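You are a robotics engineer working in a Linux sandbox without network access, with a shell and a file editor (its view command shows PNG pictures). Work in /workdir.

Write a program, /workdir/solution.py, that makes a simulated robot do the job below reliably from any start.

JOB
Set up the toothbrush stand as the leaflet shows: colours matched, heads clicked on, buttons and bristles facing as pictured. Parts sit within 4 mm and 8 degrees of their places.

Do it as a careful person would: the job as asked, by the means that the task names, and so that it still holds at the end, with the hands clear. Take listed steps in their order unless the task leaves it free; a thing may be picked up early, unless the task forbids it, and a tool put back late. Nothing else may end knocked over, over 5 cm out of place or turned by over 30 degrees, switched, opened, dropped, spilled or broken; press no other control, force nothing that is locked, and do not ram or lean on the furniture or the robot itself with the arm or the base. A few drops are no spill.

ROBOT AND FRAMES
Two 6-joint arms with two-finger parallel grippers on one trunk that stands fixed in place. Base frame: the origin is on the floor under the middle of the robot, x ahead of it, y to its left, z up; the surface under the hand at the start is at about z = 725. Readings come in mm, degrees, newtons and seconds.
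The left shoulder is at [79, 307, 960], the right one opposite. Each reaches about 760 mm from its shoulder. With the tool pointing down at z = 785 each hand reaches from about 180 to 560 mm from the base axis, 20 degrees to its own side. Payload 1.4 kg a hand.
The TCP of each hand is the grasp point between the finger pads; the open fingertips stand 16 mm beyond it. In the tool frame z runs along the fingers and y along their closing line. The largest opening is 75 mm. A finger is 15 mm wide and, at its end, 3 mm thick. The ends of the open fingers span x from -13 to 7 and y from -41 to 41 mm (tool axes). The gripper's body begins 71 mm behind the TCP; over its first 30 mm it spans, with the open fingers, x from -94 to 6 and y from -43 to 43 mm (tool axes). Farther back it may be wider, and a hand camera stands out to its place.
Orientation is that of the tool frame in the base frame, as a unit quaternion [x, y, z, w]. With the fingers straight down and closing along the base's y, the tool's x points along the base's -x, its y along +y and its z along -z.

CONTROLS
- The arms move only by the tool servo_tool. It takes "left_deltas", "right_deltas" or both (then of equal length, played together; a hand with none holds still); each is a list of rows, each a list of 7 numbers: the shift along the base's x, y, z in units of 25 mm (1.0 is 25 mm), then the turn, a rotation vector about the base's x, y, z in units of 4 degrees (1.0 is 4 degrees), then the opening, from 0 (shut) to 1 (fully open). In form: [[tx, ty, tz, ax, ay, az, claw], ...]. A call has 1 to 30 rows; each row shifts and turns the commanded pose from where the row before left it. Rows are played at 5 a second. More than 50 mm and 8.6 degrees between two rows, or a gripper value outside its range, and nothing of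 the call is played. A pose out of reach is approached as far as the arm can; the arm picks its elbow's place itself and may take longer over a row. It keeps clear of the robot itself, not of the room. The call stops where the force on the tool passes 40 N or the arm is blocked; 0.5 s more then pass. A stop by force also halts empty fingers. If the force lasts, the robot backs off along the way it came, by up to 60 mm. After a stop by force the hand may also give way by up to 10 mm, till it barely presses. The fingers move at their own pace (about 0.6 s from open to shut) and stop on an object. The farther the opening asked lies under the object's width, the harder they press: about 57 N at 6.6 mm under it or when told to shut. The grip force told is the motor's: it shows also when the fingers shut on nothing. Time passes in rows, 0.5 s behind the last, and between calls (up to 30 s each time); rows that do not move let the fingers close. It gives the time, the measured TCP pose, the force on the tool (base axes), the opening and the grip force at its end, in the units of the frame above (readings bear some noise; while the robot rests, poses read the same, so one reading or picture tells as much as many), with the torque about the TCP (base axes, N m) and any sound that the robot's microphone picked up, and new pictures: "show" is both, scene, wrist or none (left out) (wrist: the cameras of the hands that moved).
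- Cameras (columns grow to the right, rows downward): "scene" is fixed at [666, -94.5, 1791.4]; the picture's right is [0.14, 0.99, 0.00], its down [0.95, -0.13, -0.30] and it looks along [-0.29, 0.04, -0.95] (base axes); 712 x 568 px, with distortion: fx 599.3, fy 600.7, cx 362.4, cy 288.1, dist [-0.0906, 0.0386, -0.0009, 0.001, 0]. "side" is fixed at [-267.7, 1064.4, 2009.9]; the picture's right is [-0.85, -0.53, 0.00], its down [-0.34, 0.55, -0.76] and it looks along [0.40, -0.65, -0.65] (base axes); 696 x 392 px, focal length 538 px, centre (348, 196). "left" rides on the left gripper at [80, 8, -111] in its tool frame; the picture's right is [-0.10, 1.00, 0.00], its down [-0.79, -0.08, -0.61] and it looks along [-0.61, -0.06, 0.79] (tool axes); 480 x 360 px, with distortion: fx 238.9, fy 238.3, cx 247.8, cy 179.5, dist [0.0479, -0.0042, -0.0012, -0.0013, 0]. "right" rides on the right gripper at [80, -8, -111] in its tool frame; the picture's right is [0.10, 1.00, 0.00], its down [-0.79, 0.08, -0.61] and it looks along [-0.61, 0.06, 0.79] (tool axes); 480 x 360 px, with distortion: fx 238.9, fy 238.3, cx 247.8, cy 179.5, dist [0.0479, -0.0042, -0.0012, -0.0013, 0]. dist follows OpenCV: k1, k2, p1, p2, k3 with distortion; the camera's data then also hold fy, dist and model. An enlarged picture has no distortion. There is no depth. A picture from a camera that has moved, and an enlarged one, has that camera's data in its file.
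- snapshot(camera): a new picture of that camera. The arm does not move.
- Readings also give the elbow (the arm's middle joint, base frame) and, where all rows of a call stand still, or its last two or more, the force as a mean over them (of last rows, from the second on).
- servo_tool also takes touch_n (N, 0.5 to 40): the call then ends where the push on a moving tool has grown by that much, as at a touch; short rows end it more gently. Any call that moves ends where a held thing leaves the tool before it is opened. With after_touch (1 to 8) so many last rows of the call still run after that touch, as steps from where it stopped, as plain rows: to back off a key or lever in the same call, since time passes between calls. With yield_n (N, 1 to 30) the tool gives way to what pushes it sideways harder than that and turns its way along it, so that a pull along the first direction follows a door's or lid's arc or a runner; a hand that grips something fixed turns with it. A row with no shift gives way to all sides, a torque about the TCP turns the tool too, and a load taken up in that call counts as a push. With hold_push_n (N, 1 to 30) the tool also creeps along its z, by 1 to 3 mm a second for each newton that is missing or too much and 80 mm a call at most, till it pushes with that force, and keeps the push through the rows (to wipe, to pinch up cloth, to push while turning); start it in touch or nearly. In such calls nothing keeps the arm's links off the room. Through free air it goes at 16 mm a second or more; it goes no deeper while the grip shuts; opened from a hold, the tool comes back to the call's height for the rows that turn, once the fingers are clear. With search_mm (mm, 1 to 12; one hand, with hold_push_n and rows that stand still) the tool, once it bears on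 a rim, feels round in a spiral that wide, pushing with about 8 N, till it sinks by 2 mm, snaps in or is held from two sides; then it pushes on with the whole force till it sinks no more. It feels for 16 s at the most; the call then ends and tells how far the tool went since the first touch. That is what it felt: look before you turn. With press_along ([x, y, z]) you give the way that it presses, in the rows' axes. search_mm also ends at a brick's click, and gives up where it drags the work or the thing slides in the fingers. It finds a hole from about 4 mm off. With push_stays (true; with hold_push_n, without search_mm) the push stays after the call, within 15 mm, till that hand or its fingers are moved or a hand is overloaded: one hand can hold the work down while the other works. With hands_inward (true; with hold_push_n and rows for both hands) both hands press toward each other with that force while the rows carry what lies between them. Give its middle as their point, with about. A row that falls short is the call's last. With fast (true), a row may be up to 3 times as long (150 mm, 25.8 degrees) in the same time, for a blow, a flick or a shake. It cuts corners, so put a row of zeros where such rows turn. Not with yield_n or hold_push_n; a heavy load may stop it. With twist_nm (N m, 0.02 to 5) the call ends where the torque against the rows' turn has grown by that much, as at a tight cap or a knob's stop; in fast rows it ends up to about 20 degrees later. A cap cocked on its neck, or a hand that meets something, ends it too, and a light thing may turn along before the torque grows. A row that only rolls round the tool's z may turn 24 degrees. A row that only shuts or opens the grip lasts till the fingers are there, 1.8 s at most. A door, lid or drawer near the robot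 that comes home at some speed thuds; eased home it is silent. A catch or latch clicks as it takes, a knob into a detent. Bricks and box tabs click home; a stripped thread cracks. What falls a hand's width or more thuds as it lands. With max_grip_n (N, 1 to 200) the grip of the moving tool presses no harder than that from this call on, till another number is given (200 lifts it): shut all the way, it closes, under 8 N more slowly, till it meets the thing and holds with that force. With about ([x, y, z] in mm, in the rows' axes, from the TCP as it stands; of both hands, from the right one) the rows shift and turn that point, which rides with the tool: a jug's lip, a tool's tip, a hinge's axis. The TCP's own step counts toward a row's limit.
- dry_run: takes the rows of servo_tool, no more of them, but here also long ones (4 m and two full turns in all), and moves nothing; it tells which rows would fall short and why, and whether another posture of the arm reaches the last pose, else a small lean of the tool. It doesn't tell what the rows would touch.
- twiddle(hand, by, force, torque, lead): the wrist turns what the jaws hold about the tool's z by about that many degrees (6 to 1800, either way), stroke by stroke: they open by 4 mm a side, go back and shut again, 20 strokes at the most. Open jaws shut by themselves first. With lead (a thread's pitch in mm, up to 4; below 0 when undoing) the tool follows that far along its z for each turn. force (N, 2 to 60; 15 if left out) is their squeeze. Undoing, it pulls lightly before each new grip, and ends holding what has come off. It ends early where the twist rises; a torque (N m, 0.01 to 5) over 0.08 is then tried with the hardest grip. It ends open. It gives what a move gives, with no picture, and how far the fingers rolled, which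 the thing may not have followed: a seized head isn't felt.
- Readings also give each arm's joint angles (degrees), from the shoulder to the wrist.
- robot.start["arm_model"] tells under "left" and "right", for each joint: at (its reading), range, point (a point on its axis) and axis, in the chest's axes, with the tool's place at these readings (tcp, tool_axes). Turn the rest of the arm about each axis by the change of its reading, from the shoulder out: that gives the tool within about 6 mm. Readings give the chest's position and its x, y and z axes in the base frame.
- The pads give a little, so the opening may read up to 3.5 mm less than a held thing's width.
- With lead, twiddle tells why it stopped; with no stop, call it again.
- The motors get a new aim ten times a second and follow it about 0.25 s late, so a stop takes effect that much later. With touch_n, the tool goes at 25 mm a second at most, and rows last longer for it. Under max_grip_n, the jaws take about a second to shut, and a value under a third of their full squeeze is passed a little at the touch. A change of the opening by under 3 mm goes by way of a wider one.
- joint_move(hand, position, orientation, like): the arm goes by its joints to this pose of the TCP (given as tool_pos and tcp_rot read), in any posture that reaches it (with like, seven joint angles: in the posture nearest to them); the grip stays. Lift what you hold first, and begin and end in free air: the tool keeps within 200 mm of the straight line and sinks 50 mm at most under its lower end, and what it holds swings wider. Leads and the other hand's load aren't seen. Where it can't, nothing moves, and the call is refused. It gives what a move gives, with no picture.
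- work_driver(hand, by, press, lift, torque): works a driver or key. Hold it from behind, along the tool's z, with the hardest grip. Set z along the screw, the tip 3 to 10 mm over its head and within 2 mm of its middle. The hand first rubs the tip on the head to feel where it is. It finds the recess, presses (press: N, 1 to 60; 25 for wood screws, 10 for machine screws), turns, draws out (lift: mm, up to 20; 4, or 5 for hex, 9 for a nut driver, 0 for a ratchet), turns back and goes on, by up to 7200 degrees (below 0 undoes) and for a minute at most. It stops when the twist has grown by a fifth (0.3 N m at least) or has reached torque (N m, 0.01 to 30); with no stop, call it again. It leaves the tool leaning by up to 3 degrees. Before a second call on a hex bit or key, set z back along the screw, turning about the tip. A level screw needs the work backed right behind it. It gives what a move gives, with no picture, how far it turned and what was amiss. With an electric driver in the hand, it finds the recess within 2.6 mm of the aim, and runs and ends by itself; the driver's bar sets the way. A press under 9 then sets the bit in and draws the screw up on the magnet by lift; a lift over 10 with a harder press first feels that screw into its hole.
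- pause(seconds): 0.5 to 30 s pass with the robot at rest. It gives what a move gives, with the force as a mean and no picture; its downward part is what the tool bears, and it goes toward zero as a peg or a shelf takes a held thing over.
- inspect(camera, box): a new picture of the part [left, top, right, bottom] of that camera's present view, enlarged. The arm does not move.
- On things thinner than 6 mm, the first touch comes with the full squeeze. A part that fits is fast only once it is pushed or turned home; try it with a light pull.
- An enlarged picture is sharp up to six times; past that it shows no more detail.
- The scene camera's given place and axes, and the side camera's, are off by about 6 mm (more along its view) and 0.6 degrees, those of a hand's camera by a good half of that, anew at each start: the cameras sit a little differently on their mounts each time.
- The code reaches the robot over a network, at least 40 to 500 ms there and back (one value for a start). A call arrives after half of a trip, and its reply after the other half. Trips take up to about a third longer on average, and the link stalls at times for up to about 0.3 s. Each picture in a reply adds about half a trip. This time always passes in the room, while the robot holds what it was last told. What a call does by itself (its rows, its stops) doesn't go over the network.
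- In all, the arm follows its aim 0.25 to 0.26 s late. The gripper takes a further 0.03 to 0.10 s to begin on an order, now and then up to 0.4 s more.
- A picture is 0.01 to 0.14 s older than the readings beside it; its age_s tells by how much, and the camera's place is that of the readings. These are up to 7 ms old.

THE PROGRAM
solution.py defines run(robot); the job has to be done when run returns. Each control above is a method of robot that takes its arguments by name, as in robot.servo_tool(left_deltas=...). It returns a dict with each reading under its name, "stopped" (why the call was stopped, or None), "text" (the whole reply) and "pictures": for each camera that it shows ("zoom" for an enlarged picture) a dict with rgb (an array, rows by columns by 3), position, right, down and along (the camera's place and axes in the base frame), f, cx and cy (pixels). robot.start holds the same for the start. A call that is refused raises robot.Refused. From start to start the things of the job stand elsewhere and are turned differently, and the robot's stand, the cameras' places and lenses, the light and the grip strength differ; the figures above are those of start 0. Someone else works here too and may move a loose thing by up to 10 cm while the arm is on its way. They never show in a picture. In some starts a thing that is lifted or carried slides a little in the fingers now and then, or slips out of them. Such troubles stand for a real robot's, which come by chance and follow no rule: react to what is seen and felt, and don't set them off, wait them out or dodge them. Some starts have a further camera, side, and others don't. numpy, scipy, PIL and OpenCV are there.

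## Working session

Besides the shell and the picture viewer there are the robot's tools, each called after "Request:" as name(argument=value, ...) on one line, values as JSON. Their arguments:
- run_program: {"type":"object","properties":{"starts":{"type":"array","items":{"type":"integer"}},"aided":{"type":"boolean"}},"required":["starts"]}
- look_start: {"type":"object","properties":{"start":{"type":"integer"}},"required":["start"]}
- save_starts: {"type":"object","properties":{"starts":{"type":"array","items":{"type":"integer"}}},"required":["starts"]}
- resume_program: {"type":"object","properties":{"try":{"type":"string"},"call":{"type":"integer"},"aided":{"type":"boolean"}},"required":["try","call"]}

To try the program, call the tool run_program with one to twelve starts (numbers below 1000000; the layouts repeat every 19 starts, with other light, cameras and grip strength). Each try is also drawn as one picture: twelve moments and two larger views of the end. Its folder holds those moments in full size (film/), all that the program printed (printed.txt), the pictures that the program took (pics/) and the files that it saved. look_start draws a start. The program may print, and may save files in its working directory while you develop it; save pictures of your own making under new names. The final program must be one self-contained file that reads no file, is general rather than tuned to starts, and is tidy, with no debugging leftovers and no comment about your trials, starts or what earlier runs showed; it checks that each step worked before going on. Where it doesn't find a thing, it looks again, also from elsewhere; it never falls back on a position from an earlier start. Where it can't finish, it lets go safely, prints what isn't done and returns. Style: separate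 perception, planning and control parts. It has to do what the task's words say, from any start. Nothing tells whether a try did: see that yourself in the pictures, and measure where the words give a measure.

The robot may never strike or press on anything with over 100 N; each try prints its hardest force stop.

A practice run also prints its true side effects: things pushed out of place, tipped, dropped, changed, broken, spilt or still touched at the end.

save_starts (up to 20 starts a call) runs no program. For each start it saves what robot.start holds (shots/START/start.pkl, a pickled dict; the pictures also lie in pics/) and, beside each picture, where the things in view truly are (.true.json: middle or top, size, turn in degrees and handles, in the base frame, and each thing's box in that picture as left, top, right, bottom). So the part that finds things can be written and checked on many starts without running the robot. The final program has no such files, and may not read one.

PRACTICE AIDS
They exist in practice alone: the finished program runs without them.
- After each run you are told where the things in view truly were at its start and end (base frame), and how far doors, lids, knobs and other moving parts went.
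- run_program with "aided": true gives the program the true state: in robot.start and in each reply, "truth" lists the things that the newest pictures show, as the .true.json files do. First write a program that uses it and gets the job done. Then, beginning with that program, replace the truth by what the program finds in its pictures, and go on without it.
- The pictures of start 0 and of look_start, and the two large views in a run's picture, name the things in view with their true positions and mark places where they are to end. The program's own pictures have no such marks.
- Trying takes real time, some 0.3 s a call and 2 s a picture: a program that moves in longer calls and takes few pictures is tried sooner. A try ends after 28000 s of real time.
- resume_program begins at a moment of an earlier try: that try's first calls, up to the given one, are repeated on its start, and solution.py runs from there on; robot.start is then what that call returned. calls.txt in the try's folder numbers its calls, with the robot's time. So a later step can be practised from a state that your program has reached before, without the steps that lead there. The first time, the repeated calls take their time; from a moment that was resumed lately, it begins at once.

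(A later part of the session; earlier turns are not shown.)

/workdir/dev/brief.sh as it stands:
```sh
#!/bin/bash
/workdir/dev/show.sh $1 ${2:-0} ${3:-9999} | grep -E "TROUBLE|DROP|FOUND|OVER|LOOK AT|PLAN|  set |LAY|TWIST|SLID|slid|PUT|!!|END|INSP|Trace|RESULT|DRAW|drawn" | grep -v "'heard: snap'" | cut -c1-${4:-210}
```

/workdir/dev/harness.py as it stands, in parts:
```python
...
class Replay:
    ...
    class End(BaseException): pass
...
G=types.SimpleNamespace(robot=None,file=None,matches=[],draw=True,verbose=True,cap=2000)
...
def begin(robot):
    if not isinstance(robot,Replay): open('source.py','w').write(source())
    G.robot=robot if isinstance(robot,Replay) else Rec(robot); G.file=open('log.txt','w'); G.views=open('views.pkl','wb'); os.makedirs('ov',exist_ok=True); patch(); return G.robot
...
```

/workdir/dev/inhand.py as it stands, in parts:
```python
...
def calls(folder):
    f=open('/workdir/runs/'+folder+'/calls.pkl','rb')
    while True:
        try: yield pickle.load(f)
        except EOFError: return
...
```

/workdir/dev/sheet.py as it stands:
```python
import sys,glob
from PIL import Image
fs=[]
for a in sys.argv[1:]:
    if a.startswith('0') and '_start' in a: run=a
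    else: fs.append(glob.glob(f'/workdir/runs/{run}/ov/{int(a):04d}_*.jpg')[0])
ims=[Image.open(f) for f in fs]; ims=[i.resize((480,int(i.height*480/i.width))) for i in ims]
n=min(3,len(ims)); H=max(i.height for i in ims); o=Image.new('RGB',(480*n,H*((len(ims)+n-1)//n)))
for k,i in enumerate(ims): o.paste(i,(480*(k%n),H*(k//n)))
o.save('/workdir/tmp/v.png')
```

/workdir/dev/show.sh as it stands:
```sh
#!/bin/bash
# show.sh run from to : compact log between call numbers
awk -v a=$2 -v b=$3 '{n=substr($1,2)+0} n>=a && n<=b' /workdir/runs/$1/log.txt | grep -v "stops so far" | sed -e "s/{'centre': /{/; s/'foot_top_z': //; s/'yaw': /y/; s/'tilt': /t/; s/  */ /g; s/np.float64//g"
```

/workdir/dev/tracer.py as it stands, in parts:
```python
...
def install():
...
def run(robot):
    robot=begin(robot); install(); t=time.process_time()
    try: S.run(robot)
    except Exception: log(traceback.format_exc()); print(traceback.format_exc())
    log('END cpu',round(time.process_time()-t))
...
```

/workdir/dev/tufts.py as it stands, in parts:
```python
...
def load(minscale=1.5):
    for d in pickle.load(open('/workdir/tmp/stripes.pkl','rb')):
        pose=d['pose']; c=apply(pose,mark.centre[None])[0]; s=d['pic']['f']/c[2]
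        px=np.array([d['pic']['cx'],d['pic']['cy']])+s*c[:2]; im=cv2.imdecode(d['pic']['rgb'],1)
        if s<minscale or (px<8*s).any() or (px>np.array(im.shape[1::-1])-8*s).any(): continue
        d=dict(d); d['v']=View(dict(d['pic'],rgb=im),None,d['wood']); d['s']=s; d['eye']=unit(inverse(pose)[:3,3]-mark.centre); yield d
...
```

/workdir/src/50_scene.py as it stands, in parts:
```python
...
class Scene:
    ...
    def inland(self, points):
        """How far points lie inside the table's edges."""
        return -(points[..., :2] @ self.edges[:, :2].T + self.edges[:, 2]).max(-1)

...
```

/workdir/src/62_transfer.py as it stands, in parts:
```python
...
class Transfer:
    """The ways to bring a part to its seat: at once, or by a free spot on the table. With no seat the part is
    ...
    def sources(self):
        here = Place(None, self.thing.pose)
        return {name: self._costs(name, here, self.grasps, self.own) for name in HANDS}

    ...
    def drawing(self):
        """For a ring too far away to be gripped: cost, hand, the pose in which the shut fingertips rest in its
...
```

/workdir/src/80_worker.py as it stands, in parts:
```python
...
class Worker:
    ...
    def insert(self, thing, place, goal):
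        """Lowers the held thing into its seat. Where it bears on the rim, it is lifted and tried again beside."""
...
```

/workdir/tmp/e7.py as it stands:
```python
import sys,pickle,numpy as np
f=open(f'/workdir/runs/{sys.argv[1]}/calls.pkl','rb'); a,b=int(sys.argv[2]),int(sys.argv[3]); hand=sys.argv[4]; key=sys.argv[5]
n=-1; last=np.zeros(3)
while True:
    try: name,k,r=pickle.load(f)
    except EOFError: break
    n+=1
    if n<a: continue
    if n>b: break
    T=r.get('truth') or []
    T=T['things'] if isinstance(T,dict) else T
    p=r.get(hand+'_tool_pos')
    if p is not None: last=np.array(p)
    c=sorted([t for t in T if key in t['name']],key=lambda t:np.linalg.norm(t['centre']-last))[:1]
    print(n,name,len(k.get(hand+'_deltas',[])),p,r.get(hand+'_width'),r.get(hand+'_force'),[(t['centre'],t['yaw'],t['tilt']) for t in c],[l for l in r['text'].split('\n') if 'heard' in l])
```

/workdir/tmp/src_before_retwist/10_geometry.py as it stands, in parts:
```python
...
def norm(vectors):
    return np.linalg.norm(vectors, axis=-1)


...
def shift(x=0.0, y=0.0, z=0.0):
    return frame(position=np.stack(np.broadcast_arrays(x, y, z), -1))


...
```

```bash
cd /workdir; cat > tmp/e10.py <<'E'
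import sys,pickle,glob,numpy as np,os
key={'stand':'toothbrush stand','holder':'handle holder','rack':'brush head rack','dispenser':'toothpaste dispenser','beaker':'rinsing beaker','handle':'toothbrush handle','ring':'marker ring','head':'brush head'}
for d in sorted(glob.glob('/workdir/runs/0[12]*')):
    if not os.path.exists(d+'/views.pkl'): continue
    f=open(d+'/calls.pkl','rb'); T=[]
    try:
        for i in range(14):
            t=pickle.load(f)[2].get('truth') or []
            T+=t['things'] if isinstance(t,dict) else t
    except EOFError: pass
    if not T: continue
    f=open(d+'/views.pkl','rb'); last=None
    while True:
        try: v=pickle.load(f)
        except EOFError: break
        if v['n']>14: break
        last=v
    out=[]
    for k,t in last['things'].items():
        if t[0] in key:
            c=[np.linalg.norm(np.array(x['centre'][:2])-t[2][:2,3]) for x in T if x['name']==key[t[0]]]
            if c and min(c)>25: out.append((k,round(min(c))))
    print(os.path.basename(d),out,last['lost'])
E
python3 tmp/e10.py; ls dev; python3 dev/sheet.py 022_start116 0 2 5 12
```

```text
017_start101 [] ['leaflet']
017_start104 [] ['leaflet']
017_start105 [] []
017_start106 [] ['leaflet']
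018_start107 [] ['leaflet']
018_start108 [] []
018_start109 [] ['leaflet']
018_start110 [] []
019_start102 [] ['leaflet']
019_start107 [] ['leaflet']
019_start110 [] []
020_start107 [] ['leaflet']
020_start108 [] ['leaflet']
020_start109 [] ['leaflet']
021_start107 [] ['leaflet']
021_start108 [] ['leaflet']
021_start109 [] ['leaflet']
021_start110 [] ['leaflet']
022_start115 [] ['leaflet']
022_start116 [('holder', 443)] ['leaflet']
022_start117 [] ['leaflet']
022_start118 [] ['leaflet']
022_start120 [] ['purple ring']
022_start123 [] ['leaflet']
022_start130 [] ['leaflet']
022_start132 [] ['leaflet']
__pycache__
armov.py
bench.py
brief.sh
btnfit.py
buttontest.py
calib.py
ctl.py
data.py
dbg1.py
drops.json
droptest.py
dump.py
ed.py
exp1.py
exp2.py
feas.py
feas2.py
harness.py
headfit.py
inhand.py
kin.py
lag.py
lag2.py
layout.py
load.py
lyingtest.py
offline.py
pic.py
resume.py
rim.py
searchtest.py
shape.json
shape.py
sheet.py
show.sh
stripes.py
stripes_data.py
topdown.py
tracer.py
track.py
tufteval.py
tufteval2.py
tufts.py
twisttest.py
use.sh
worst.py
yawbad.py
yawtest.py
yawtest2.py
```

View /workdir/tmp/v.png

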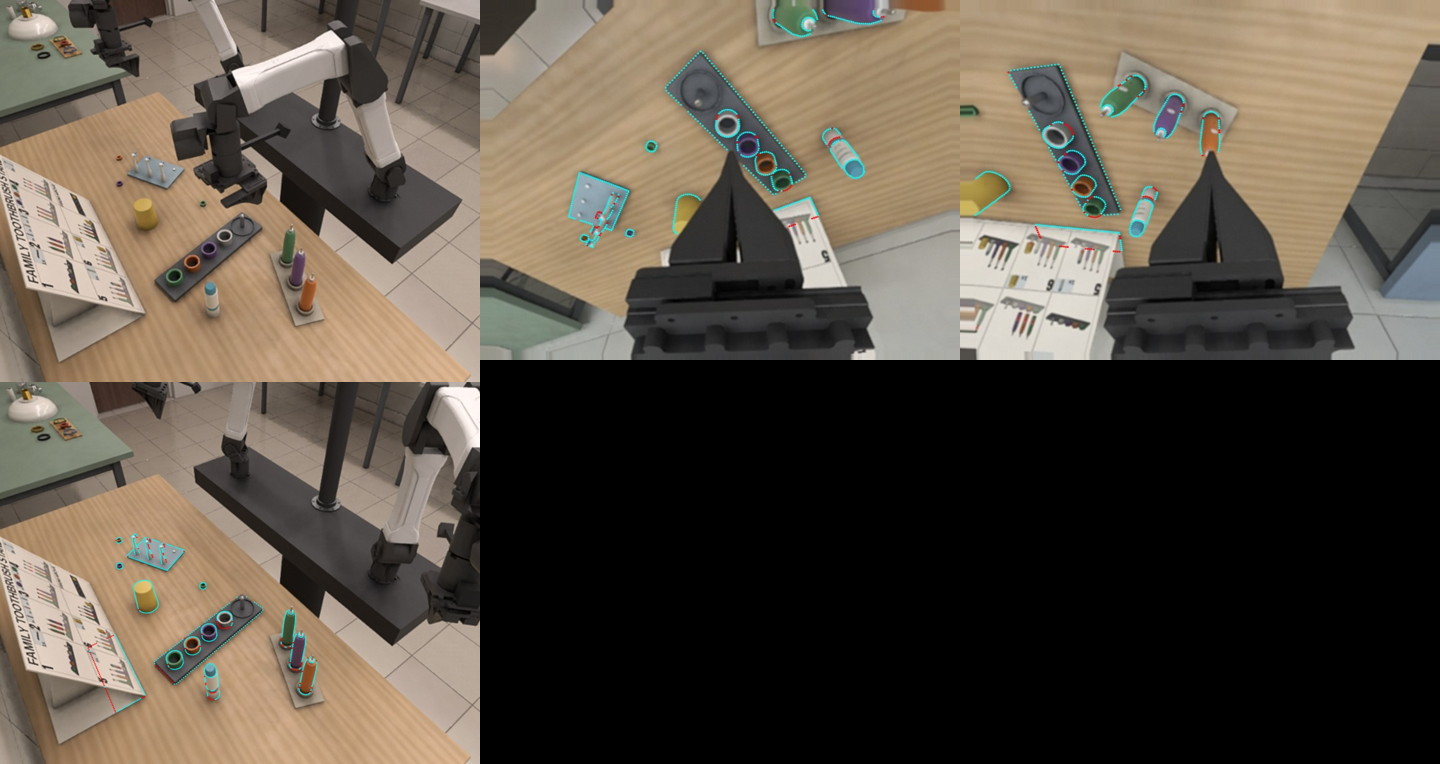

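```bash
cd /workdir; cat dev/lyingtest.py | head -60; cat > tmp/e11.py <<'E'
import sys,pickle,glob,numpy as np,os,collections
res=collections.defaultdict(list)
for d in sorted(glob.glob('/workdir/runs/0[12]*')):
    if not os.path.exists(d+'/calls.pkl'): continue
    f=open(d+'/calls.pkl','rb'); n=-1; held={}
    while True:
        try: name,k,r=pickle.load(f)
        except EOFError: break
        n+=1
        if name!='servo_tool': continue
        for h in ('left','right'):
            rows=k.get(h+'_deltas')
            if not rows: continue
            w=r[h+'_width']
            if rows[-1][6]==0 and len(rows)==1 and h not in held and w>5: held[h]=[n,w]
            elif rows[-1][6]==0 and h in held: held[h].append(w)
            elif rows[-1][6]>0 and h in held:
                s=held.pop(h); ws=np.array(s[1:]); kind=int(round(ws[0]/3))*3
                res[kind].append((round(float((ws-ws[0]).min()),1),round(float((ws-ws[0]).max()),1),os.path.basename(d),s[0],s[1]))
for k,v in sorted(res.items()):
    lo=np.array([x[0] for x in v]); hi=np.array([x[1] for x in v])
    print(k,len(v),'lo pct',np.percentile(lo,[10,50]),'hi',np.percentile(hi,[50,90,100]))
    print('    ',[x for x in v if x[0]<-0.8 and x[4]+x[0]>2 or x[1]>0.8])
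E
python3 tmp/e11.py
```

```text
"lyingtest.py kinds n : plans for fallen parts at random places"
from load import *
import time
STATES={'head':('017_start101',464,'third head'),'ring':('017_start101',260,'purple ring'),'handle':('017_start105',69,'orange handle'),'dispenser':('017_start101',539,'dispenser'),'beaker':('017_start105',394,'beaker'),'head2':('017_start106',499,'third head')}
def state(run,n):
    j=pickle.load(open(f'/workdir/runs/{run}/state_{n}.pkl','rb'))
    for t in j.things.values():
        f=Thing(t.kind,t.label); t.plain,t.patches,t.clues,t.refuted=f.plain,f.patches,[],[]
    for h in j.scene.hands.values(): h.held=None
    return j
def describe(g):
    y=g[:3,1]; hd=np.arctan2(y[1],y[0])/DEG-90; z=(turn('z',-hd)@g)[:3,2]; return f"hd{wrap(hd):.0f} t{np.arctan2(z[0],-z[2])/DEG:.0f}"
if __name__=='__main__':
  for kind in sys.argv[1].split(','):
    run,n,name=STATES[kind]; j=state(run,n); sc=j.scene; th=j.things[name]; seat=j.seats[th]; rnd=np.random.default_rng(1); th.parent=None; th.known=False
    pts=cloud_of([i for t in sc.known() for i in t.placed()]); print(kind,'stand',table_pose(j.things['stand'].pose).round())
    for i in range(int(sys.argv[2])):
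        while 1:
            p=np.r_[rnd.uniform((300,-400),(620,400)),TABLE_Z+th.radius]; yaw=rnd.uniform(-180,180); roll=rnd.choice([100,260])
            th.local=shift(*p)@turn('z',yaw)@turn('x',LYING[th.kind])@turn('z',roll)@shift(*-th.middle); th.parent=None
            gap=cdist(cloud_of([(s,th.local) for s in th.solids]),pts).min()
            if sc.inland(p)>th.middle[2] and gap>5: break
        th.known=th.faced=True; out=f'{p[:2].round()} top->{wrap(yaw-90):4.0f} gap {gap:3.0f}:'; t0=time.time()
        for step in range(5):
            cost,hand,g=Transfer(sc,th,seat).taking()
            out+=f' take {cost:.1f}'
            if not np.isfinite(cost): out+=' FAIL'; break
            H=sc.hands[hand]; tool=th.pose@g; out+=f' {hand} {describe(tool)} (g{np.arccos(-g[2,2])/DEG:.0f})'
            H.local=tool; H.held=th; th.parent=H; th.local=inverse(g)
            T=Transfer(sc,th,seat); cost,place=T.setting(); what='seat' if place and place.base else 'spot'
            if not np.isfinite(cost): (cost,place),what=(T.laying(),'lay') if th.lying else (Transfer(sc,th,None).setting(),'aside')
            out+=f' -> {what} {cost:.1f}'; H.held=None; th.parent=None
            if not np.isfinite(cost): out+=' FAIL'; break
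            th.local=place.pose
            if place.base: out+=f' off {yaw_of(place.local):.0f} OK'; break
            out+=f' {place.pose[:2,3].round()};'
        print(out,f'{time.time()-t0:.0f}s',flush=True)
6 1 lo pct [0. 0.] hi [0. 0. 0.]
     []
12 166 lo pct [-0.1  0. ] hi [0.  0.  0.1]
     [(-1.1, 0.0, '017_start104', 701, 12.6), (-2.3, 0.0, '022_start130', 318, 12.8)]
15 9 lo pct [0. 0.] hi [0.  0.1 0.1]
     []
18 75 lo pct [-0.2  0. ] hi [0.  0.  0.4]
     []
21 64 lo pct [-0.17  0.  ] hi [0.  0.  0.2]
     [(-18.7, 0.0, '022_start115', 52, 21.7)]
24 81 lo pct [-0.4  0. ] hi [0.  0.  0.4]
     [(-1.0, 0.0, '013_start30', 96, 23.2), (-1.3, 0.0, '015_start38', 389, 24.6), (-1.3, 0.0, '018_start109', 143, 23.1), (-1.5, 0.0, '022_start130', 642, 23.7)]
27 19 lo pct [-0.12  0.  ] hi [0.  0.  0.3]
     []
36 21 lo pct [-0.6 -0.3] hi [0.  0.1 0.3]
     [(-1.0, 0.0, '015_start33', 23, 36.7), (-0.9, 0.0, '020_start109', 24, 36.5)]
39 4 lo pct [0. 0.] hi [0. 0. 0.]
     []
48 15 lo pct [-0.54  0.  ] hi [0.   0.06 0.4 ]
     []
51 15 lo pct [-0.32  0.  ] hi [0.  0.  0.2]
     [(-1.1, 0.2, '018_start107', 702, 50.3)]
54 1 lo pct [0. 0.] hi [0. 0. 0.]
     []
```

```bash
cd /workdir; cat dev/load.py dev/ed.py tmp/e6.py; dev/show.sh 022_start120 256 330 | grep -v "see " | cut -c1-200 | head -40; python3 tmp/e7.py 022_start130 316 330 right 'brush head'; python3 tmp/e7.py 022_start130 316 330 left 'brush head' | head -8
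```

```text
import os; os.environ['OMP_NUM_THREADS']=os.environ['OPENBLAS_NUM_THREADS']='1'
import glob,sys,types,os
sys.path.insert(0,'/workdir/tmp')
def source(): return ''.join(open(f).read() for f in sorted(glob.glob('/workdir/src/*.py')))
S=types.ModuleType('S'); sys.modules['S']=S
for f in sorted(glob.glob('/workdir/src/*.py')): exec(compile(open(f).read(),f,'exec'),S.__dict__)
globals().update({k:v for k,v in S.__dict__.items() if not k.startswith('__')})
import pickle,json
from PIL import Image
from tile import tile
np.set_printoptions(precision=2,suppress=True,linewidth=200)
def overlay(view,items,k=2):
    "items: (match,pose)"
    im=cv2.resize(view.rgb.astype('u1'),None,fx=k,fy=k,interpolation=cv2.INTER_CUBIC)
    for m,pose in items:
        if not m.count: continue
        px=view.project(apply(pose,m.outline.points))
        for p,f in zip(px,m.found):
            cv2.circle(im,tuple(int(v) for v in ((p+.5)*k-.5)*16),12,(0,255,255) if f else (255,0,0),-1,cv2.LINE_AA,4)
    return im
SHOW=dict(wood=(200,160,110),green=(0,200,0),orange=(255,100,0),purple=(160,0,220),yellow=(255,255,0),teal=(0,160,160),blue=(0,0,255),white=(255,255,255),sky=(130,200,255),slate=(80,80,120),black=(20,20,20))
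def classes(v): return (sum(v.share[c][...,None]*np.float32(k) for c,k in SHOW.items())+(1-sum(v.share[c] for c in SHOW))[...,None]*np.float32((255,0,130))).astype('u1')
def sub(path, old, new):
    s=open(path).read(); assert s.count(old)==1,(path,old,s.count(old))
    open(path,'w').write(s.replace(old,new))
def between(path, start, end, new):
    s=open(path).read(); a=s.index(start); b=s.index(end,a) if end else len(s)
    open(path,'w').write(s[:a]+new+s[b:])
import sys; sys.path.insert(0,'/workdir/dev')
from tracer import *
os.makedirs('/workdir/tmp/replay',exist_ok=True); os.chdir('/workdir/tmp/replay'); G.draw=False
robot=begin(Replay('/workdir/runs/020_start107')); install()
way=S.Space.way
def w(s,goal,opening):
    r=way(s,goal,opening)
    if r is None:
        start=s.hand.joints
        print('start',start.round(),describe(s.hand.pose),'goal',goal.round(),describe(s.hand.frames_at(goal)[-1]),s.gaps(np.array([start,goal]),opening))
        pickle.dump((s,goal,opening),open('/workdir/tmp/noway.pkl','wb'))
        raise SystemExit
    return r
S.Space.way=w
j=S.Job(robot); j.persist(j.worker.look_around); j.persist(j.arrange_stand)
[257 570s] LOOK AT purple ring [-0.14 0.08 0.99] [ 202. -305. 729.] lean0 y1 sd 4.6 {[214.0, -302.0, 729.0], y84.0, t0, [725.0, 733.0]}
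[257 570s] FOUND purple ring [ 202. -305. 729.] lean0 y1 {[214.0, -302.0, 729.0], y84.0, t0, [725.0, 733.0]}
[257 570s] PLAN purple ring inf left hd1 t-90 at[ 217. -304. 733.] 1s 
[257 570s] DRAW inf left [[-1.0, 0.03, -0.01, 202.99], [0.03, 0.94, -0.34, -299.81], [-0.0, -0.34, -0.94, 745.17]]
[257 570s] Trouble: the hands can't bring the purple ring to its place.
[258 570s] PLAN purple ring inf left hd1 t-90 at[ 217. -304. 733.] 1s 
[258 570s] DRAW inf left [[-1.0, 0.03, -0.01, 202.98], [0.03, 0.94, -0.34, -299.82], [-0.0, -0.34, -0.94, 745.17]]
[258 570s] Trouble: the hands can't bring the purple ring to its place.
[259 570s] PLAN purple ring inf left hd1 t-90 at[ 217. -304. 733.] 1s 
[259 570s] DRAW inf left [[-1.0, 0.03, -0.01, 202.97], [0.03, 0.94, -0.34, -299.83], [-0.0, -0.34, -0.94, 745.17]]
[259 570s] Trouble: the hands can't bring the purple ring to its place.
[260 570s] PLAN purple ring inf left hd1 t-90 at[ 217. -304. 733.] 1s 
[260 570s] DRAW inf left [[-1.0, 0.03, -0.01, 202.96], [0.03, 0.94, -0.34, -299.85], [-0.0, -0.34, -0.94, 745.17]]
[260 570s] Trouble: the hands can't bring the purple ring to its place.
[261 570s] PLAN first head 0.8 right hd-17 t10 at[ 301. -292. 757.] 1s 
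[268 596s] aligned [ 1.1 -0.1 0.9] [ 0.2 0. -0.5] 
[270 599s] aligned [ 0.1 0.3 -0.7] [-0.1 0.1 -0.1] 
[272 602s] aligned [0.2 0.9 0.3] [-0.1 0.1 0.1] 
[273 604s] gripped first head w 12.4 in hand [-0.3 -0.6 0.3]
[275 606s] lifted hd90 t10 at[ 0. -0. 23.] plan hd90 t10 at[-0. -0. 24.] {[309.0, -290.0, 795.0], y-106.0, t0, [759.0, 831.0]}
[275 606s] set 0.1 ('green handle', 'hd11 t10 at[440. -40. 891.]', 0) 0s
[284 633s] second view ['left'] ['hd-77 t30 at[389. 87. 882.]']
[285 636s] move rel [-0.1 -0.6 23.4] rot [-0.5 -0.4 0.2] sd [1.1 1.5 1.7] 1.5 push -0.0 F [0.5, 0.9, 0.0] 
[288 640s] move rel [-0. -1.4 23.5] rot [-0.3 -0. 0.2] sd [0.9 0.5 0.3] 1.5 push -0.0 F [-1.4, -0.6, -0.2] 
[291 643s] move rel [-0.8 1. 26.9] rot [ 0.1 0.2 -0.1] sd [0.9 0.6 0.4] 1.5 push -0.0 F [2.1, 0.7, 1.3] 
[294 646s] move rel [-0.2 -0.5 21.8] rot [-0. 0. 0.1] sd [0.9 0.6 0.4] 1.5 push -0.0 F [0.8, 0.1, 0.4] 
[297 649s] move rel [ 0.2 0.1 26.2] rot [ 0.1 0.1 -0.1] sd [0.9 0.5 0.3] 1.6 push -0.0 F [-1.2, 0.1, -0.6] 
[299 649s] aligned [-0.2 -0.4 -1.5] [-0.1 0. 0.2] rel [-0.4 0.3 26. ] rot [ 0.1 0.1 -0.2] sd [0.2 0.3 0.2] 1.6
[300 654s] move rel [ 0.4 1.7 11.7] rot [ 0.3 0.3 -0.1] sd [1. 0.6 0.5] 1.6 push -0.0 F [-0.6, -0.5, 1.2] 
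[301 655s] move rel [-0.1 2.4 8.3] rot [ 0.9 0.5 -0.1] sd [1. 0.7 0.6] 1.6 push -0.0 F [0.4, -0.6, 2.9] 
[302 658s] move rel [ 0.3 -0.1 2. ] rot [ 0.2 -0. -0.1] sd [1. 0.8 0.6] 1.6 push 9.0 F [-0.6, 0.1, 8.4] 
[303 660s] !! ['heard: snap']
[303 660s] move rel [ 0.5 -0.3 -3. ] rot [-0.1 -0.1 0. ] sd [1.1 0.8 0.7] 1.6 push 13.0 F [0.2, 1.2, 12.8] heard: snap
[308 665s] PUT first head rel [-0. -0.1 -0.3] rot [-0.1 -0.1 0.1] sd [0.2 0.3 0.5] 1.9 {[450.0, -40.0, 903.0], y-79.0, t0, [867.0, 938.0]}
[309 665s] PLAN second head 0.8 right hd-16 t10 at[ 288. -341. 757.] 1s 
[319 697s] aligned [ 0.8 -0.6 0.5] [-0.1 -0.1 -0.1] 
[321 700s] aligned [-0.1 -0.3 -1.2] [-0. -0.1 0.2] 
[323 703s] aligned [0.1 0.2 0.2] [-0. -0.1 0.3] 
[324 705s] gripped second head w 12.7 in hand [-0.1 -0.2 0.1]
[326 707s] lifted hd90 t10 at[ 0. -0. 24.] plan hd90 t10 at[-0. -0. 24.] {[296.0, -339.0, 795.0], y-109.0, t1, [759.0, 830.0]}
316 servo_tool 5 [525.8, -250.2, 751.4] 28.1 [-0.1, 0.5, 0.4] [([525.0, -249.0, 768.0], -99.0, 0)] []
317 inspect 0 None None None [([525.0, -249.0, 768.0], -99.0, 0)] []
318 servo_tool 1 [526.1, -250.4, 751.5] 12.8 [-0.2, 0.6, -0.8] [([525.0, -250.0, 769.0], -100.0, 0)] []
319 servo_tool 8 [526.3, -249.7, 778.0] 12.8 [-0.3, 0.7, -0.5] [([526.0, -250.0, 795.0], -99.0, 0)] []
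320 inspect 0 None None None [([526.0, -250.0, 795.0], -99.0, 0)] []
321 servo_tool 0 [526.5, -250.2, 778.3] 12.8 [0.5, -0.2, -0.6] [([526.0, -250.0, 795.0], -100.0, 0)] []
322 servo_tool 30 [581.7, -16.7, 937.6] 10.6 [-1.1, -1.2, -1.1] [([581.0, -16.0, 912.0], -99.0, 4)] []
323 servo_tool 12 [534.5, 67.8, 976.8] 10.6 [-0.2, -0.8, 0.1] [([534.0, 70.0, 950.0], -99.0, 4)] []
324 snapshot 0 None None None [([534.0, 70.0, 950.0], -99.0, 4)] []
325 servo_tool 5 [544.4, 73.6, 946.0] 10.6 [-2.7, -3.3, 2.4] [([543.0, 76.0, 921.0], -99.0, 4)] []
326 snapshot 0 None None None [([543.0, 76.0, 921.0], -99.0, 4)] []
327 inspect 0 None None None [([543.0, 76.0, 921.0], -99.0, 4)] []
328 servo_tool 0 [542.0, 71.9, 942.6] 10.6 [-0.9, -0.1, 1.1] [([541.0, 74.0, 917.0], -99.0, 3)] []
329 servo_tool 0 [542.0, 71.9, 942.4] 10.6 [-0.4, -0.5, 1.1] [([541.0, 74.0, 917.0], -99.0, 3)] []
330 snapshot 0 None None None [([541.0, 74.0, 917.0], -99.0, 3)] []
316 servo_tool 0 [491.2, 188.1, 904.5] 75.1 [-0.4, 0.0, -0.1] [([525.0, -249.0, 768.0], -99.0, 0)] []
317 inspect 0 None None None [([525.0, -249.0, 768.0], -99.0, 0)] []
318 servo_tool 0 [491.2, 188.1, 904.5] 75.1 [0.4, 0.3, 0.5] [([525.0, -250.0, 769.0], -100.0, 0)] []
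319 servo_tool 0 [491.2, 188.1, 904.5] 75.1 [0.2, 0.6, 0.3] [([526.0, -250.0, 795.0], -99.0, 0)] []
320 inspect 0 None None None [([526.0, -250.0, 795.0], -99.0, 0)] []
321 servo_tool 29 [230.3, 499.4, 1029.4] 75.1 [-0.2, -0.2, -0.1] [([526.0, -250.0, 795.0], -100.0, 0)] []
322 servo_tool 0 [230.3, 499.5, 1029.7] 75.1 [0.4, -0.4, -0.1] [([581.0, -16.0, 912.0], -99.0, 4)] []
323 servo_tool 0 [230.3, 499.6, 1029.8] 75.1 [0.5, 0.0, -0.4] [([534.0, 70.0, 950.0], -99.0, 4)] []
```

```bash
cd /workdir; cp -r src tmp/src_022; cat > dev/state.py <<'E'
"state.py RUN n : replays a run up to call n and pickles the job"
import sys; sys.path.insert(0,'/workdir/dev')
from tracer import *
run_,n=sys.argv[1],int(sys.argv[2])
d=f'/workdir/tmp/replay_{run_}'; os.makedirs(d,exist_ok=True); os.chdir(d); G.draw=False
class R(Replay):
    def _next(s,name):
        if s.n>n: raise s.End('reached')
        return Replay._next(s,name)
robot=begin(R('/workdir/runs/'+run_)); install()
j=S.Job(robot)
try: j.run()
except Replay.End as e: print(e)
j.worker.driver.robot=None
for t in j.things.values(): t.clues=[]
pickle.dump(j,open(f'/workdir/runs/{run_}/state_{n}.pkl','wb'))
E
(time python3 dev/state.py 022_start120 257 > tmp/s1.txt 2>&1) & (time python3 dev/state.py 022_start130 323 > tmp/s2.txt 2>&1); wait; tail -3 tmp/s1.txt tmp/s2.txt
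```

```text
real	2m30.377s
user	2m26.041s
sys	0m0.937s

real	2m32.182s
user	2m27.693s
sys	0m1.469s
tail: option used in invalid context -- 3
```

```bash
cd /workdir; cat tmp/s1.txt tmp/s2.txt; cat > tmp/e12.py <<'E'
import sys; sys.path.insert(0,'/workdir/dev')
from lyingtest import *
j=pickle.load(open('/workdir/runs/022_start120/state_257.pkl','rb')); sc=j.scene; th=j.things['purple ring']; seat=j.seats[th]
for h in sc.hands.values(): h.mishaps=[]
print('edges',[ (y,min(x for x in range(100,400,5) if sc.inland(np.array([x,y]))>0)) for y in (-400,-300,0,300)])
def trial(label):
    T=Transfer(sc,th,seat); src=T.sources(); d=T.drawing()
    return f"{min(c.min() for c in src.values()):4.1f}/{d[0]:4.1f}"
print('as is',trial(''))
for n in ('rack','first head','second head','third head','holder','beaker','dispenser'): j.things[n].known=False
print('bare',trial(''))
for x in (180,200,220,240,260):
    out=[]
    for y in (-480,-420,-360,-300,-240,-180,-100,0):
        th.local=shift(x,y,TABLE_Z); out.append(trial(''))
    print(x,' '.join(out),flush=True)
E
time python3 tmp/e12.py
```

```text
Trouble: the fingers did not close well on the purple ring.
Trouble: the work has moved.
Trouble: the hands can't bring the purple ring to its place.
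reached
reached
edges [(-400, 190), (-300, 190), (0, 190), (300, 190)]
as is  inf/ inf
bare  1.6/ inf
180  1.1/ inf  4.2/ inf  4.0/ inf  4.0/ inf  3.9/ inf  3.3/ inf  3.9/ inf  4.0/ inf
200  1.1/ inf  1.2/ inf  1.4/ inf  1.6/ inf  1.0/ inf  1.0/ inf  1.0/ inf  1.0/ inf
220  1.1/ inf  1.1/ inf  1.2/ 2.6  1.3/ 2.0  1.0/ inf  1.0/ inf  1.0/ inf  1.0/ inf
240  1.0/ inf  1.1/ inf  1.1/ 2.7  1.2/ 2.1  1.1/ 1.5  1.0/ 1.4  1.0/ 1.4  1.0/ inf
260  1.0/ inf  1.1/ inf  1.1/ 2.6  1.1/ 2.0  1.1/ 1.5  1.0/ 1.4  1.0/ 1.4  1.0/ 1.4
real	0m28.246s
user	0m28.043s
sys	0m0.128s
```

```bash
cd /workdir; python3 tmp/e7.py 022_start115 52 62 left 'toothbrush handle' | cut -c1-200; python3 tmp/e7.py 022_start115 0 9 left 'toothbrush handle' | cut -c1-100;  dev/brief.sh 022_start115 50 140 170; dev/show.sh 022_start118 0 9999 | grep -B14 -A12 "TROUBLE" | cut -c1-220
```

```text
52 servo_tool 1 [333.0, 244.5, 839.1] 21.7 [0.1, -0.6, 0.9] [([332.0, 248.0, 805.0], -126.0, 1)] []
53 servo_tool 7 [330.6, 243.6, 865.2] 21.7 [-0.6, 0.5, -0.6] [([329.0, 248.0, 830.0], -126.0, 0)] []
54 inspect 0 None None None [([329.0, 248.0, 830.0], -126.0, 0)] []
55 servo_tool 21 [340.0, 145.6, 901.1] 21.0 [-1.3, -0.2, -0.9] [([336.0, 152.0, 848.0], -83.0, 10)] []
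56 snapshot 0 None None None [([336.0, 152.0, 848.0], -83.0, 10)] []
57 snapshot 0 None None None [([336.0, 152.0, 848.0], -83.0, 10)] []
58 servo_tool 16 [353.0, 83.8, 907.5] 20.9 [0.2, 0.7, -1.4] [([358.0, 93.0, 853.0], -54.0, 1)] []
59 snapshot 0 None None None [([358.0, 93.0, 853.0], -54.0, 1)] []
60 inspect 0 None None None [([358.0, 93.0, 853.0], -54.0, 1)] []
61 servo_tool 4 [352.6, 80.9, 896.2] 20.9 [-0.4, 0.3, 0.2] [([358.0, 90.0, 841.0], -54.0, 0)] []
62 inspect 0 None None None [([358.0, 90.0, 841.0], -54.0, 0)] []
0 start 0 [320.8, 93.0, 944.8] 74.8 [-0.5, -0.4, 0.4] [([332.0, 248.0, 805.0], -127.0, 0)] []
1 servo_tool 10 [330.4, 150.6, 1010.3] 0.3 [-0.6, 0.9, 1.1] [([332.0, 248.0, 805.0], -127.0, 0)] []
2 snapshot 0 None None None [([332.0, 248.0, 805.0], -127.0, 0)] []
3 snapshot 0 None None None [([332.0, 248.0, 805.0], -127.0, 0)] []
4 servo_tool 7 [297.1, 380.4, 1010.3] 0.3 [-0.4, -0.2, 1.2] [([371.0, 300.0, 805.0], -127.0, 0)] []
5 snapshot 0 None None None [([371.0, 300.0, 805.0], -127.0, 0)] []
6 snapshot 0 None None None [([371.0, 300.0, 805.0], -127.0, 0)] []
7 servo_tool 4 [321.0, 299.0, 1019.6] 0.3 [0.4, -0.8, 0.4] [([371.0, 300.0, 805.0], -127.0, 0)] []
8 snapshot 0 None None None [([371.0, 300.0, 805.0], -127.0, 0)] []
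9 snapshot 0 None None None [([371.0, 300.0, 805.0], -127.0, 0)] []
[64 172s] TROUBLE in insert : the green handle is no longer in the fingers
[71 186s] LOOK AT green handle [-0.37 -0.47 0.8 ] [354. 92. 810.] lean0 y-62 sd 11.0 {[358.0, 90.0, 811.0], y-53.0, t0, [737.0, 885.0]}
[71 186s] FOUND green handle [354. 92. 810.] lean0 y-62 {[358.0, 90.0, 811.0], y-53.0, t0, [737.0, 885.0]}
[74 197s] LOOK AT green handle [-0.11 -0.87 0.48] [353. 92. 811.] lean0 y-53 sd 0.9 {[358.0, 90.0, 811.0], y-53.0, t0, [737.0, 885.0]}
[74 197s] PLAN orange handle 0.4 left hd-76 t10 at[404. 356. 839.] 2s 
[101 260s] PUT orange handle rel [-0.2 0.2 0. ] rot [ 0.1 -0.1 -0.2] sd [0.3 0.3 0.6] 6.4 {[391.0, 47.0, 811.0], y-58.0, t0, [737.0, 885.0]}
[105 272s] LOOK AT orange handle [ 0.09 -0.89 0.45] [386. 49. 811.] lean0 y-58 sd 0.8 {[391.0, 47.0, 811.0], y-58.0, t0, [737.0, 885.0]}
[105 272s] PLAN purple handle 0.4 left hd-77 t10 at[365. 304. 839.] 2s 
[347 773s] see right stan:206/0.94/1 rack:109/0.99/1 beak:75/0.99/0 puhand:59/0.95/0 orhand:37/0.89/0 grhand:22/1.00/0 thhead:34/0.85/0 sehead:32/0.84/0 puring:11/0.91/0 - orring:10/0.90/0 -
[350 784s] see scene stan:210/0.92/1 beak:114/0.99/0 rack:98/0.99/1 disp:93/1.00/1 puhand:59/0.97/0 orhand:58/0.95/0 grhand:53/0.94/0 thhead:51/0.90/0 sehead:53/0.70/0 hold:39/1.00/1 orring:10/0.60/0 - puring:10/1.00/0 -
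[351 784s] see side stan:155/0.97/0 rack:87/1.00/1 beak:43/1.00/1 hold:112/1.00/2 disp:32/1.00/0 grhand:20/1.00/0 orhand:17/0.76/3w - puhand:18/0.83/0 - fihead:27/0.00/0 MISS thhead:21/0.86/1w sehead:20/0.85/5w -
[351 784s] AROUND lost: ['first head']
[354 800s] see left stan:125/0.98/3 disp:50/1.00/3 fihead:53/0.13/11w MISS grhand:12/0.83/1 - hold:24/1.00/2
[355 800s] see left z stan:126/0.97/2 fihead:108/0.05/8w MISS hold:27/1.00/6
[355 800s] LOOK AT first head [ 0.74 -0.33 -0.59] [497. 159. 732.] lean90 y29 LOST unfaced sd 4.1 {[431.0, 143.0, 732.0], y-96.0, t91, [724.0, 739.0]}
[358 813s] see scene stan:210/0.91/0 beak:114/0.98/0 rack:99/0.98/1 disp:93/0.99/0 puhand:59/0.97/0 orhand:58/0.95/0 grhand:53/0.94/0 thhead:51/0.90/0 sehead:53/0.75/0 hold:39/0.97/1 orring:10/0.50/0 - puring:10/1.00/0 -
[359 813s] see scene z stan:412/0.92/1 disp:294/0.98/2 orhand:82/0.99/0 grhand:82/1.00/0 puhand:82/1.00/1 hold:56/0.95/1 puring:38/0.97/0 grring:36/0.97/0 orring:37/0.89/0 fihead:21/0.05/0w MISS
[360 813s] see side z stan:253/0.93/2 disp:74/1.00/1 hold:120/1.00/2 grhand:29/0.90/0 puhand:27/0.93/0 orhand:24/0.92/0 fihead:44/0.82/1 grring:15/0.93/0 - puring:14/0.93/0 - orring:13/0.15/0 -
[360 813s] OVER first head [497. 159. 731.] lean89 y88 unfaced {[431.0, 143.0, 732.0], y-96.0, t91, [724.0, 739.0]}
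[360 813s] FOUND first head [497. 159. 731.] lean89 y88 unfaced {[431.0, 143.0, 732.0], y-96.0, t91, [724.0, 739.0]}
[360 813s] PLAN first head 23.1 left hd-90 t-1 at[496. 180. 743.] 0s [497. 159. 732.] lean91 y-89 unfaced
[363 828s] see left disp:216/0.97/2 stan:45/1.00/1 hold:44/1.00/2 fihead:44/0.00/0 MISS
[363 828s] TROUBLE in approach : the first head is not where it was
[363 828s] Trouble: the first head is not where it was.
[364 828s] see scene stan:210/0.92/1 beak:114/0.98/0 rack:99/0.98/0 disp:93/0.97/0 puhand:59/0.97/0 orhand:58/0.97/0 grhand:53/0.94/0 thhead:52/0.85/0 sehead:52/0.77/0 hold:39/1.00/1 orring:10/0.60/0 - puring:10/1.00/0 -
[366 838s] see left disp:161/0.97/1 stan:139/0.99/4 orhand:31/1.00/1 fihead:59/0.10/9w MISS hold:21/1.00/1
[367 838s] see left z stan:142/1.00/3 fihead:137/1.00/1 hold:22/1.00/3
[367 838s] LOOK AT first head [-0.88 0.37 0.28] [436. 129. 731.] lean92 y-129 sd 15.8 {[431.0, 143.0, 732.0], y-96.0, t91, [724.0, 739.0]}
[368 838s] see scene z stan:255/0.84/4w puhand:90/1.00/1 grhand:89/0.97/1 orhand:89/1.00/1 puring:64/0.98/0 orring:60/0.97/0 grring:56/1.00/0 fihead:45/0.89/1 hold:34/0.91/2
[368 838s] FOUND first head [436. 129. 732.] lean90 y177 unfaced {[431.0, 143.0, 732.0], y-96.0, t91, [724.0, 739.0]}
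[368 838s] PLAN first head 5.1 left hd82 t-21 at[433. 113. 743.] 1s [435. 130. 732.] lean91 y-170 unfaced
[370 848s] see left disp:210/0.98/2 stan:194/0.94/1 orhand:69/0.97/0 grhand:46/1.00/0 fihead:74/1.00/2 puhand:14/0.93/0 - hold:31/1.00/2
[372 854s] see left stan:116/0.96/3 grhand:65/1.00/3 fihead:79/1.00/1 hold:13/1.00/1 -
[373 854s] see left z fihead:187/1.00/1 stan:14/1.00/2 -
[373 854s] aligned [ 1.2 0.9 -0.4] [ 0.1 -0.3 0.1] 
--
[391 897s] move rel [ 1.1 0. 25.2] rot [-0.3 0. -0.4] sd [2.4 1.3 1.2] 17.0 push -0.0 F [-0.9, -0.1, 0.2] 
[392 897s] see right z disp:232/1.00/1 grhand:25/1.00/0 orhand:20/1.00/0 fihead:48/1.00/0 orring:48/1.00/0 grring:47/1.00/0
[393 897s] see left z orhand:25/0.28/0 MISS grring:56/0.93/0 grhand:8/1.00/0w - fihead:36/1.00/0 orring:30/0.90/0
[394 900s] move rel [-0.3 -0.2 23.5] rot [ 0.1 0.3 -1.7] sd [0.4 1.1 0.4] 15.7 push -0.0 F [-1.0, 0.2, 0.4] 
[395 900s] see right z disp:238/0.99/0 grhand:25/1.00/0 orhand:21/1.00/0 fihead:48/1.00/1 orring:49/1.00/0 grring:48/1.00/0
[396 900s] see left z orhand:22/0.27/1 MISS grring:58/0.88/1 grhand:12/0.75/0w - fihead:11/1.00/0 - orring:30/0.90/0
[397 903s] move rel [ 0.1 1.6 23.9] rot [0.2 0.2 0.9] sd [0.4 1.1 0.4] 14.8 push -0.0 F [-0.5, -0.3, -0.2] 
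[398 903s] see right z disp:236/1.00/0 grhand:26/1.00/0 orhand:21/1.00/0 fihead:48/1.00/1 grring:49/1.00/0 orring:49/1.00/0
[399 903s] see left z orhand:18/0.28/0w MISS grring:58/0.90/0 grhand:9/1.00/0 - fihead:12/1.00/0 - orring:30/0.93/0
[399 903s] aligned [-0.1 -0.4 0. ] [-0.3 -0.1 0.2] rel [-0.2 0.4 24.4] rot [0.2 0.2 0.2] sd [0.3 0.4 0.3] 13.9
[400 908s] move rel [ 1.9 0.7 12.5] rot [-0.1 -1.2 0.5] sd [0.5 1.1 0.5] 13.9 push -0.0 F [-0.5, -0.3, 1.2] 
[401 909s] move rel [ 4.7 0.8 11.7] rot [-0.1 -2.2 0.5] sd [0.6 1.2 0.6] 13.9 push -0.0 F [-0.6, -0.4, 1.9] 
[402 914s] move rel [-2.1 -0.1 -0.9] rot [ 0. -0.2 0.4] sd [0.8 1.2 0.8] 13.9 push 9.0 F [-0.2, 0.2, 8.9] 
[403 918s] !! stopped in row 11 (left hand): the arm was blocked; the commanded pose is now the measured one ['heard: snap', 'stopped in row 11 (left hand): the arm was blocked; the commanded pose is now the measured one
[403 918s] TROUBLE in move : stopped in row 11 (left hand): the arm was blocked; the commanded pose is now the measured one
[407 922s] see left orhand:75/0.99/1 puhand:74/1.00/1 grhand:72/0.97/4 rack:27/1.00/3 puring:22/1.00/0 grring:22/1.00/2 orring:22/1.00/1
[408 922s] see left z grring:67/0.99/0w orring:40/0.97/0
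[408 922s] PUT first head rel [-0.1 0. -0.1] rot [-0. -0.1 0.6] sd [0.4 0.4 0.8] 14.5 LOST {[493.0, 67.0, 903.0], y-28.0, t0, [868.0, 939.0]}
[409 922s] see scene stan:210/0.95/1 beak:114/0.96/0 rack:99/0.98/0 disp:93/0.99/1 puhand:60/0.92/0 orhand:59/0.97/1 grhand:56/0.93/18 thhead:52/0.92/0 sehead:51/0.80/0w fihead:31/0.94/1 hold:19/1.00/0 - puring:10/1.00/0
[411 932s] see left rack:19/0.95/1 - puhand:15/1.00/1 - orhand:12/1.00/0 - orring:26/0.85/0 puring:25/0.96/0 fihead:19/1.00/1 - thhead:18/0.78/1w - sehead:17/1.00/1w - grring:14/0.93/2 -
[412 932s] see left z orhand:23/1.00/0 grring:40/0.97/0w orring:39/0.97/0 fihead:37/0.97/1
[412 932s] LOOK AT first head [-0.98 0.03 0.21] [502. 54. 903.] lean0 y-24 sd 19.7 {[493.0, 67.0, 903.0], y-28.0, t0, [868.0, 939.0]}
[414 942s] see right disp:36/1.00/3 fihead:31/0.81/0
[415 942s] see right z disp:138/0.97/1 fihead:121/0.93/0
[415 942s] LOOK AT first head [ 0.02 -0.9 0.44] [502. 54. 903.] lean0 y-25 sd 16.2 {[493.0, 67.0, 903.0], y-28.0, t0, [868.0, 939.0]}
[417 950s] see right disp:57/0.96/1 fihead:70/0.91/1 grhand:20/1.00/1 grring:9/0.78/1 -
[418 950s] see right z disp:148/0.99/2 fihead:192/0.92/2 grring:40/0.97/1w
```

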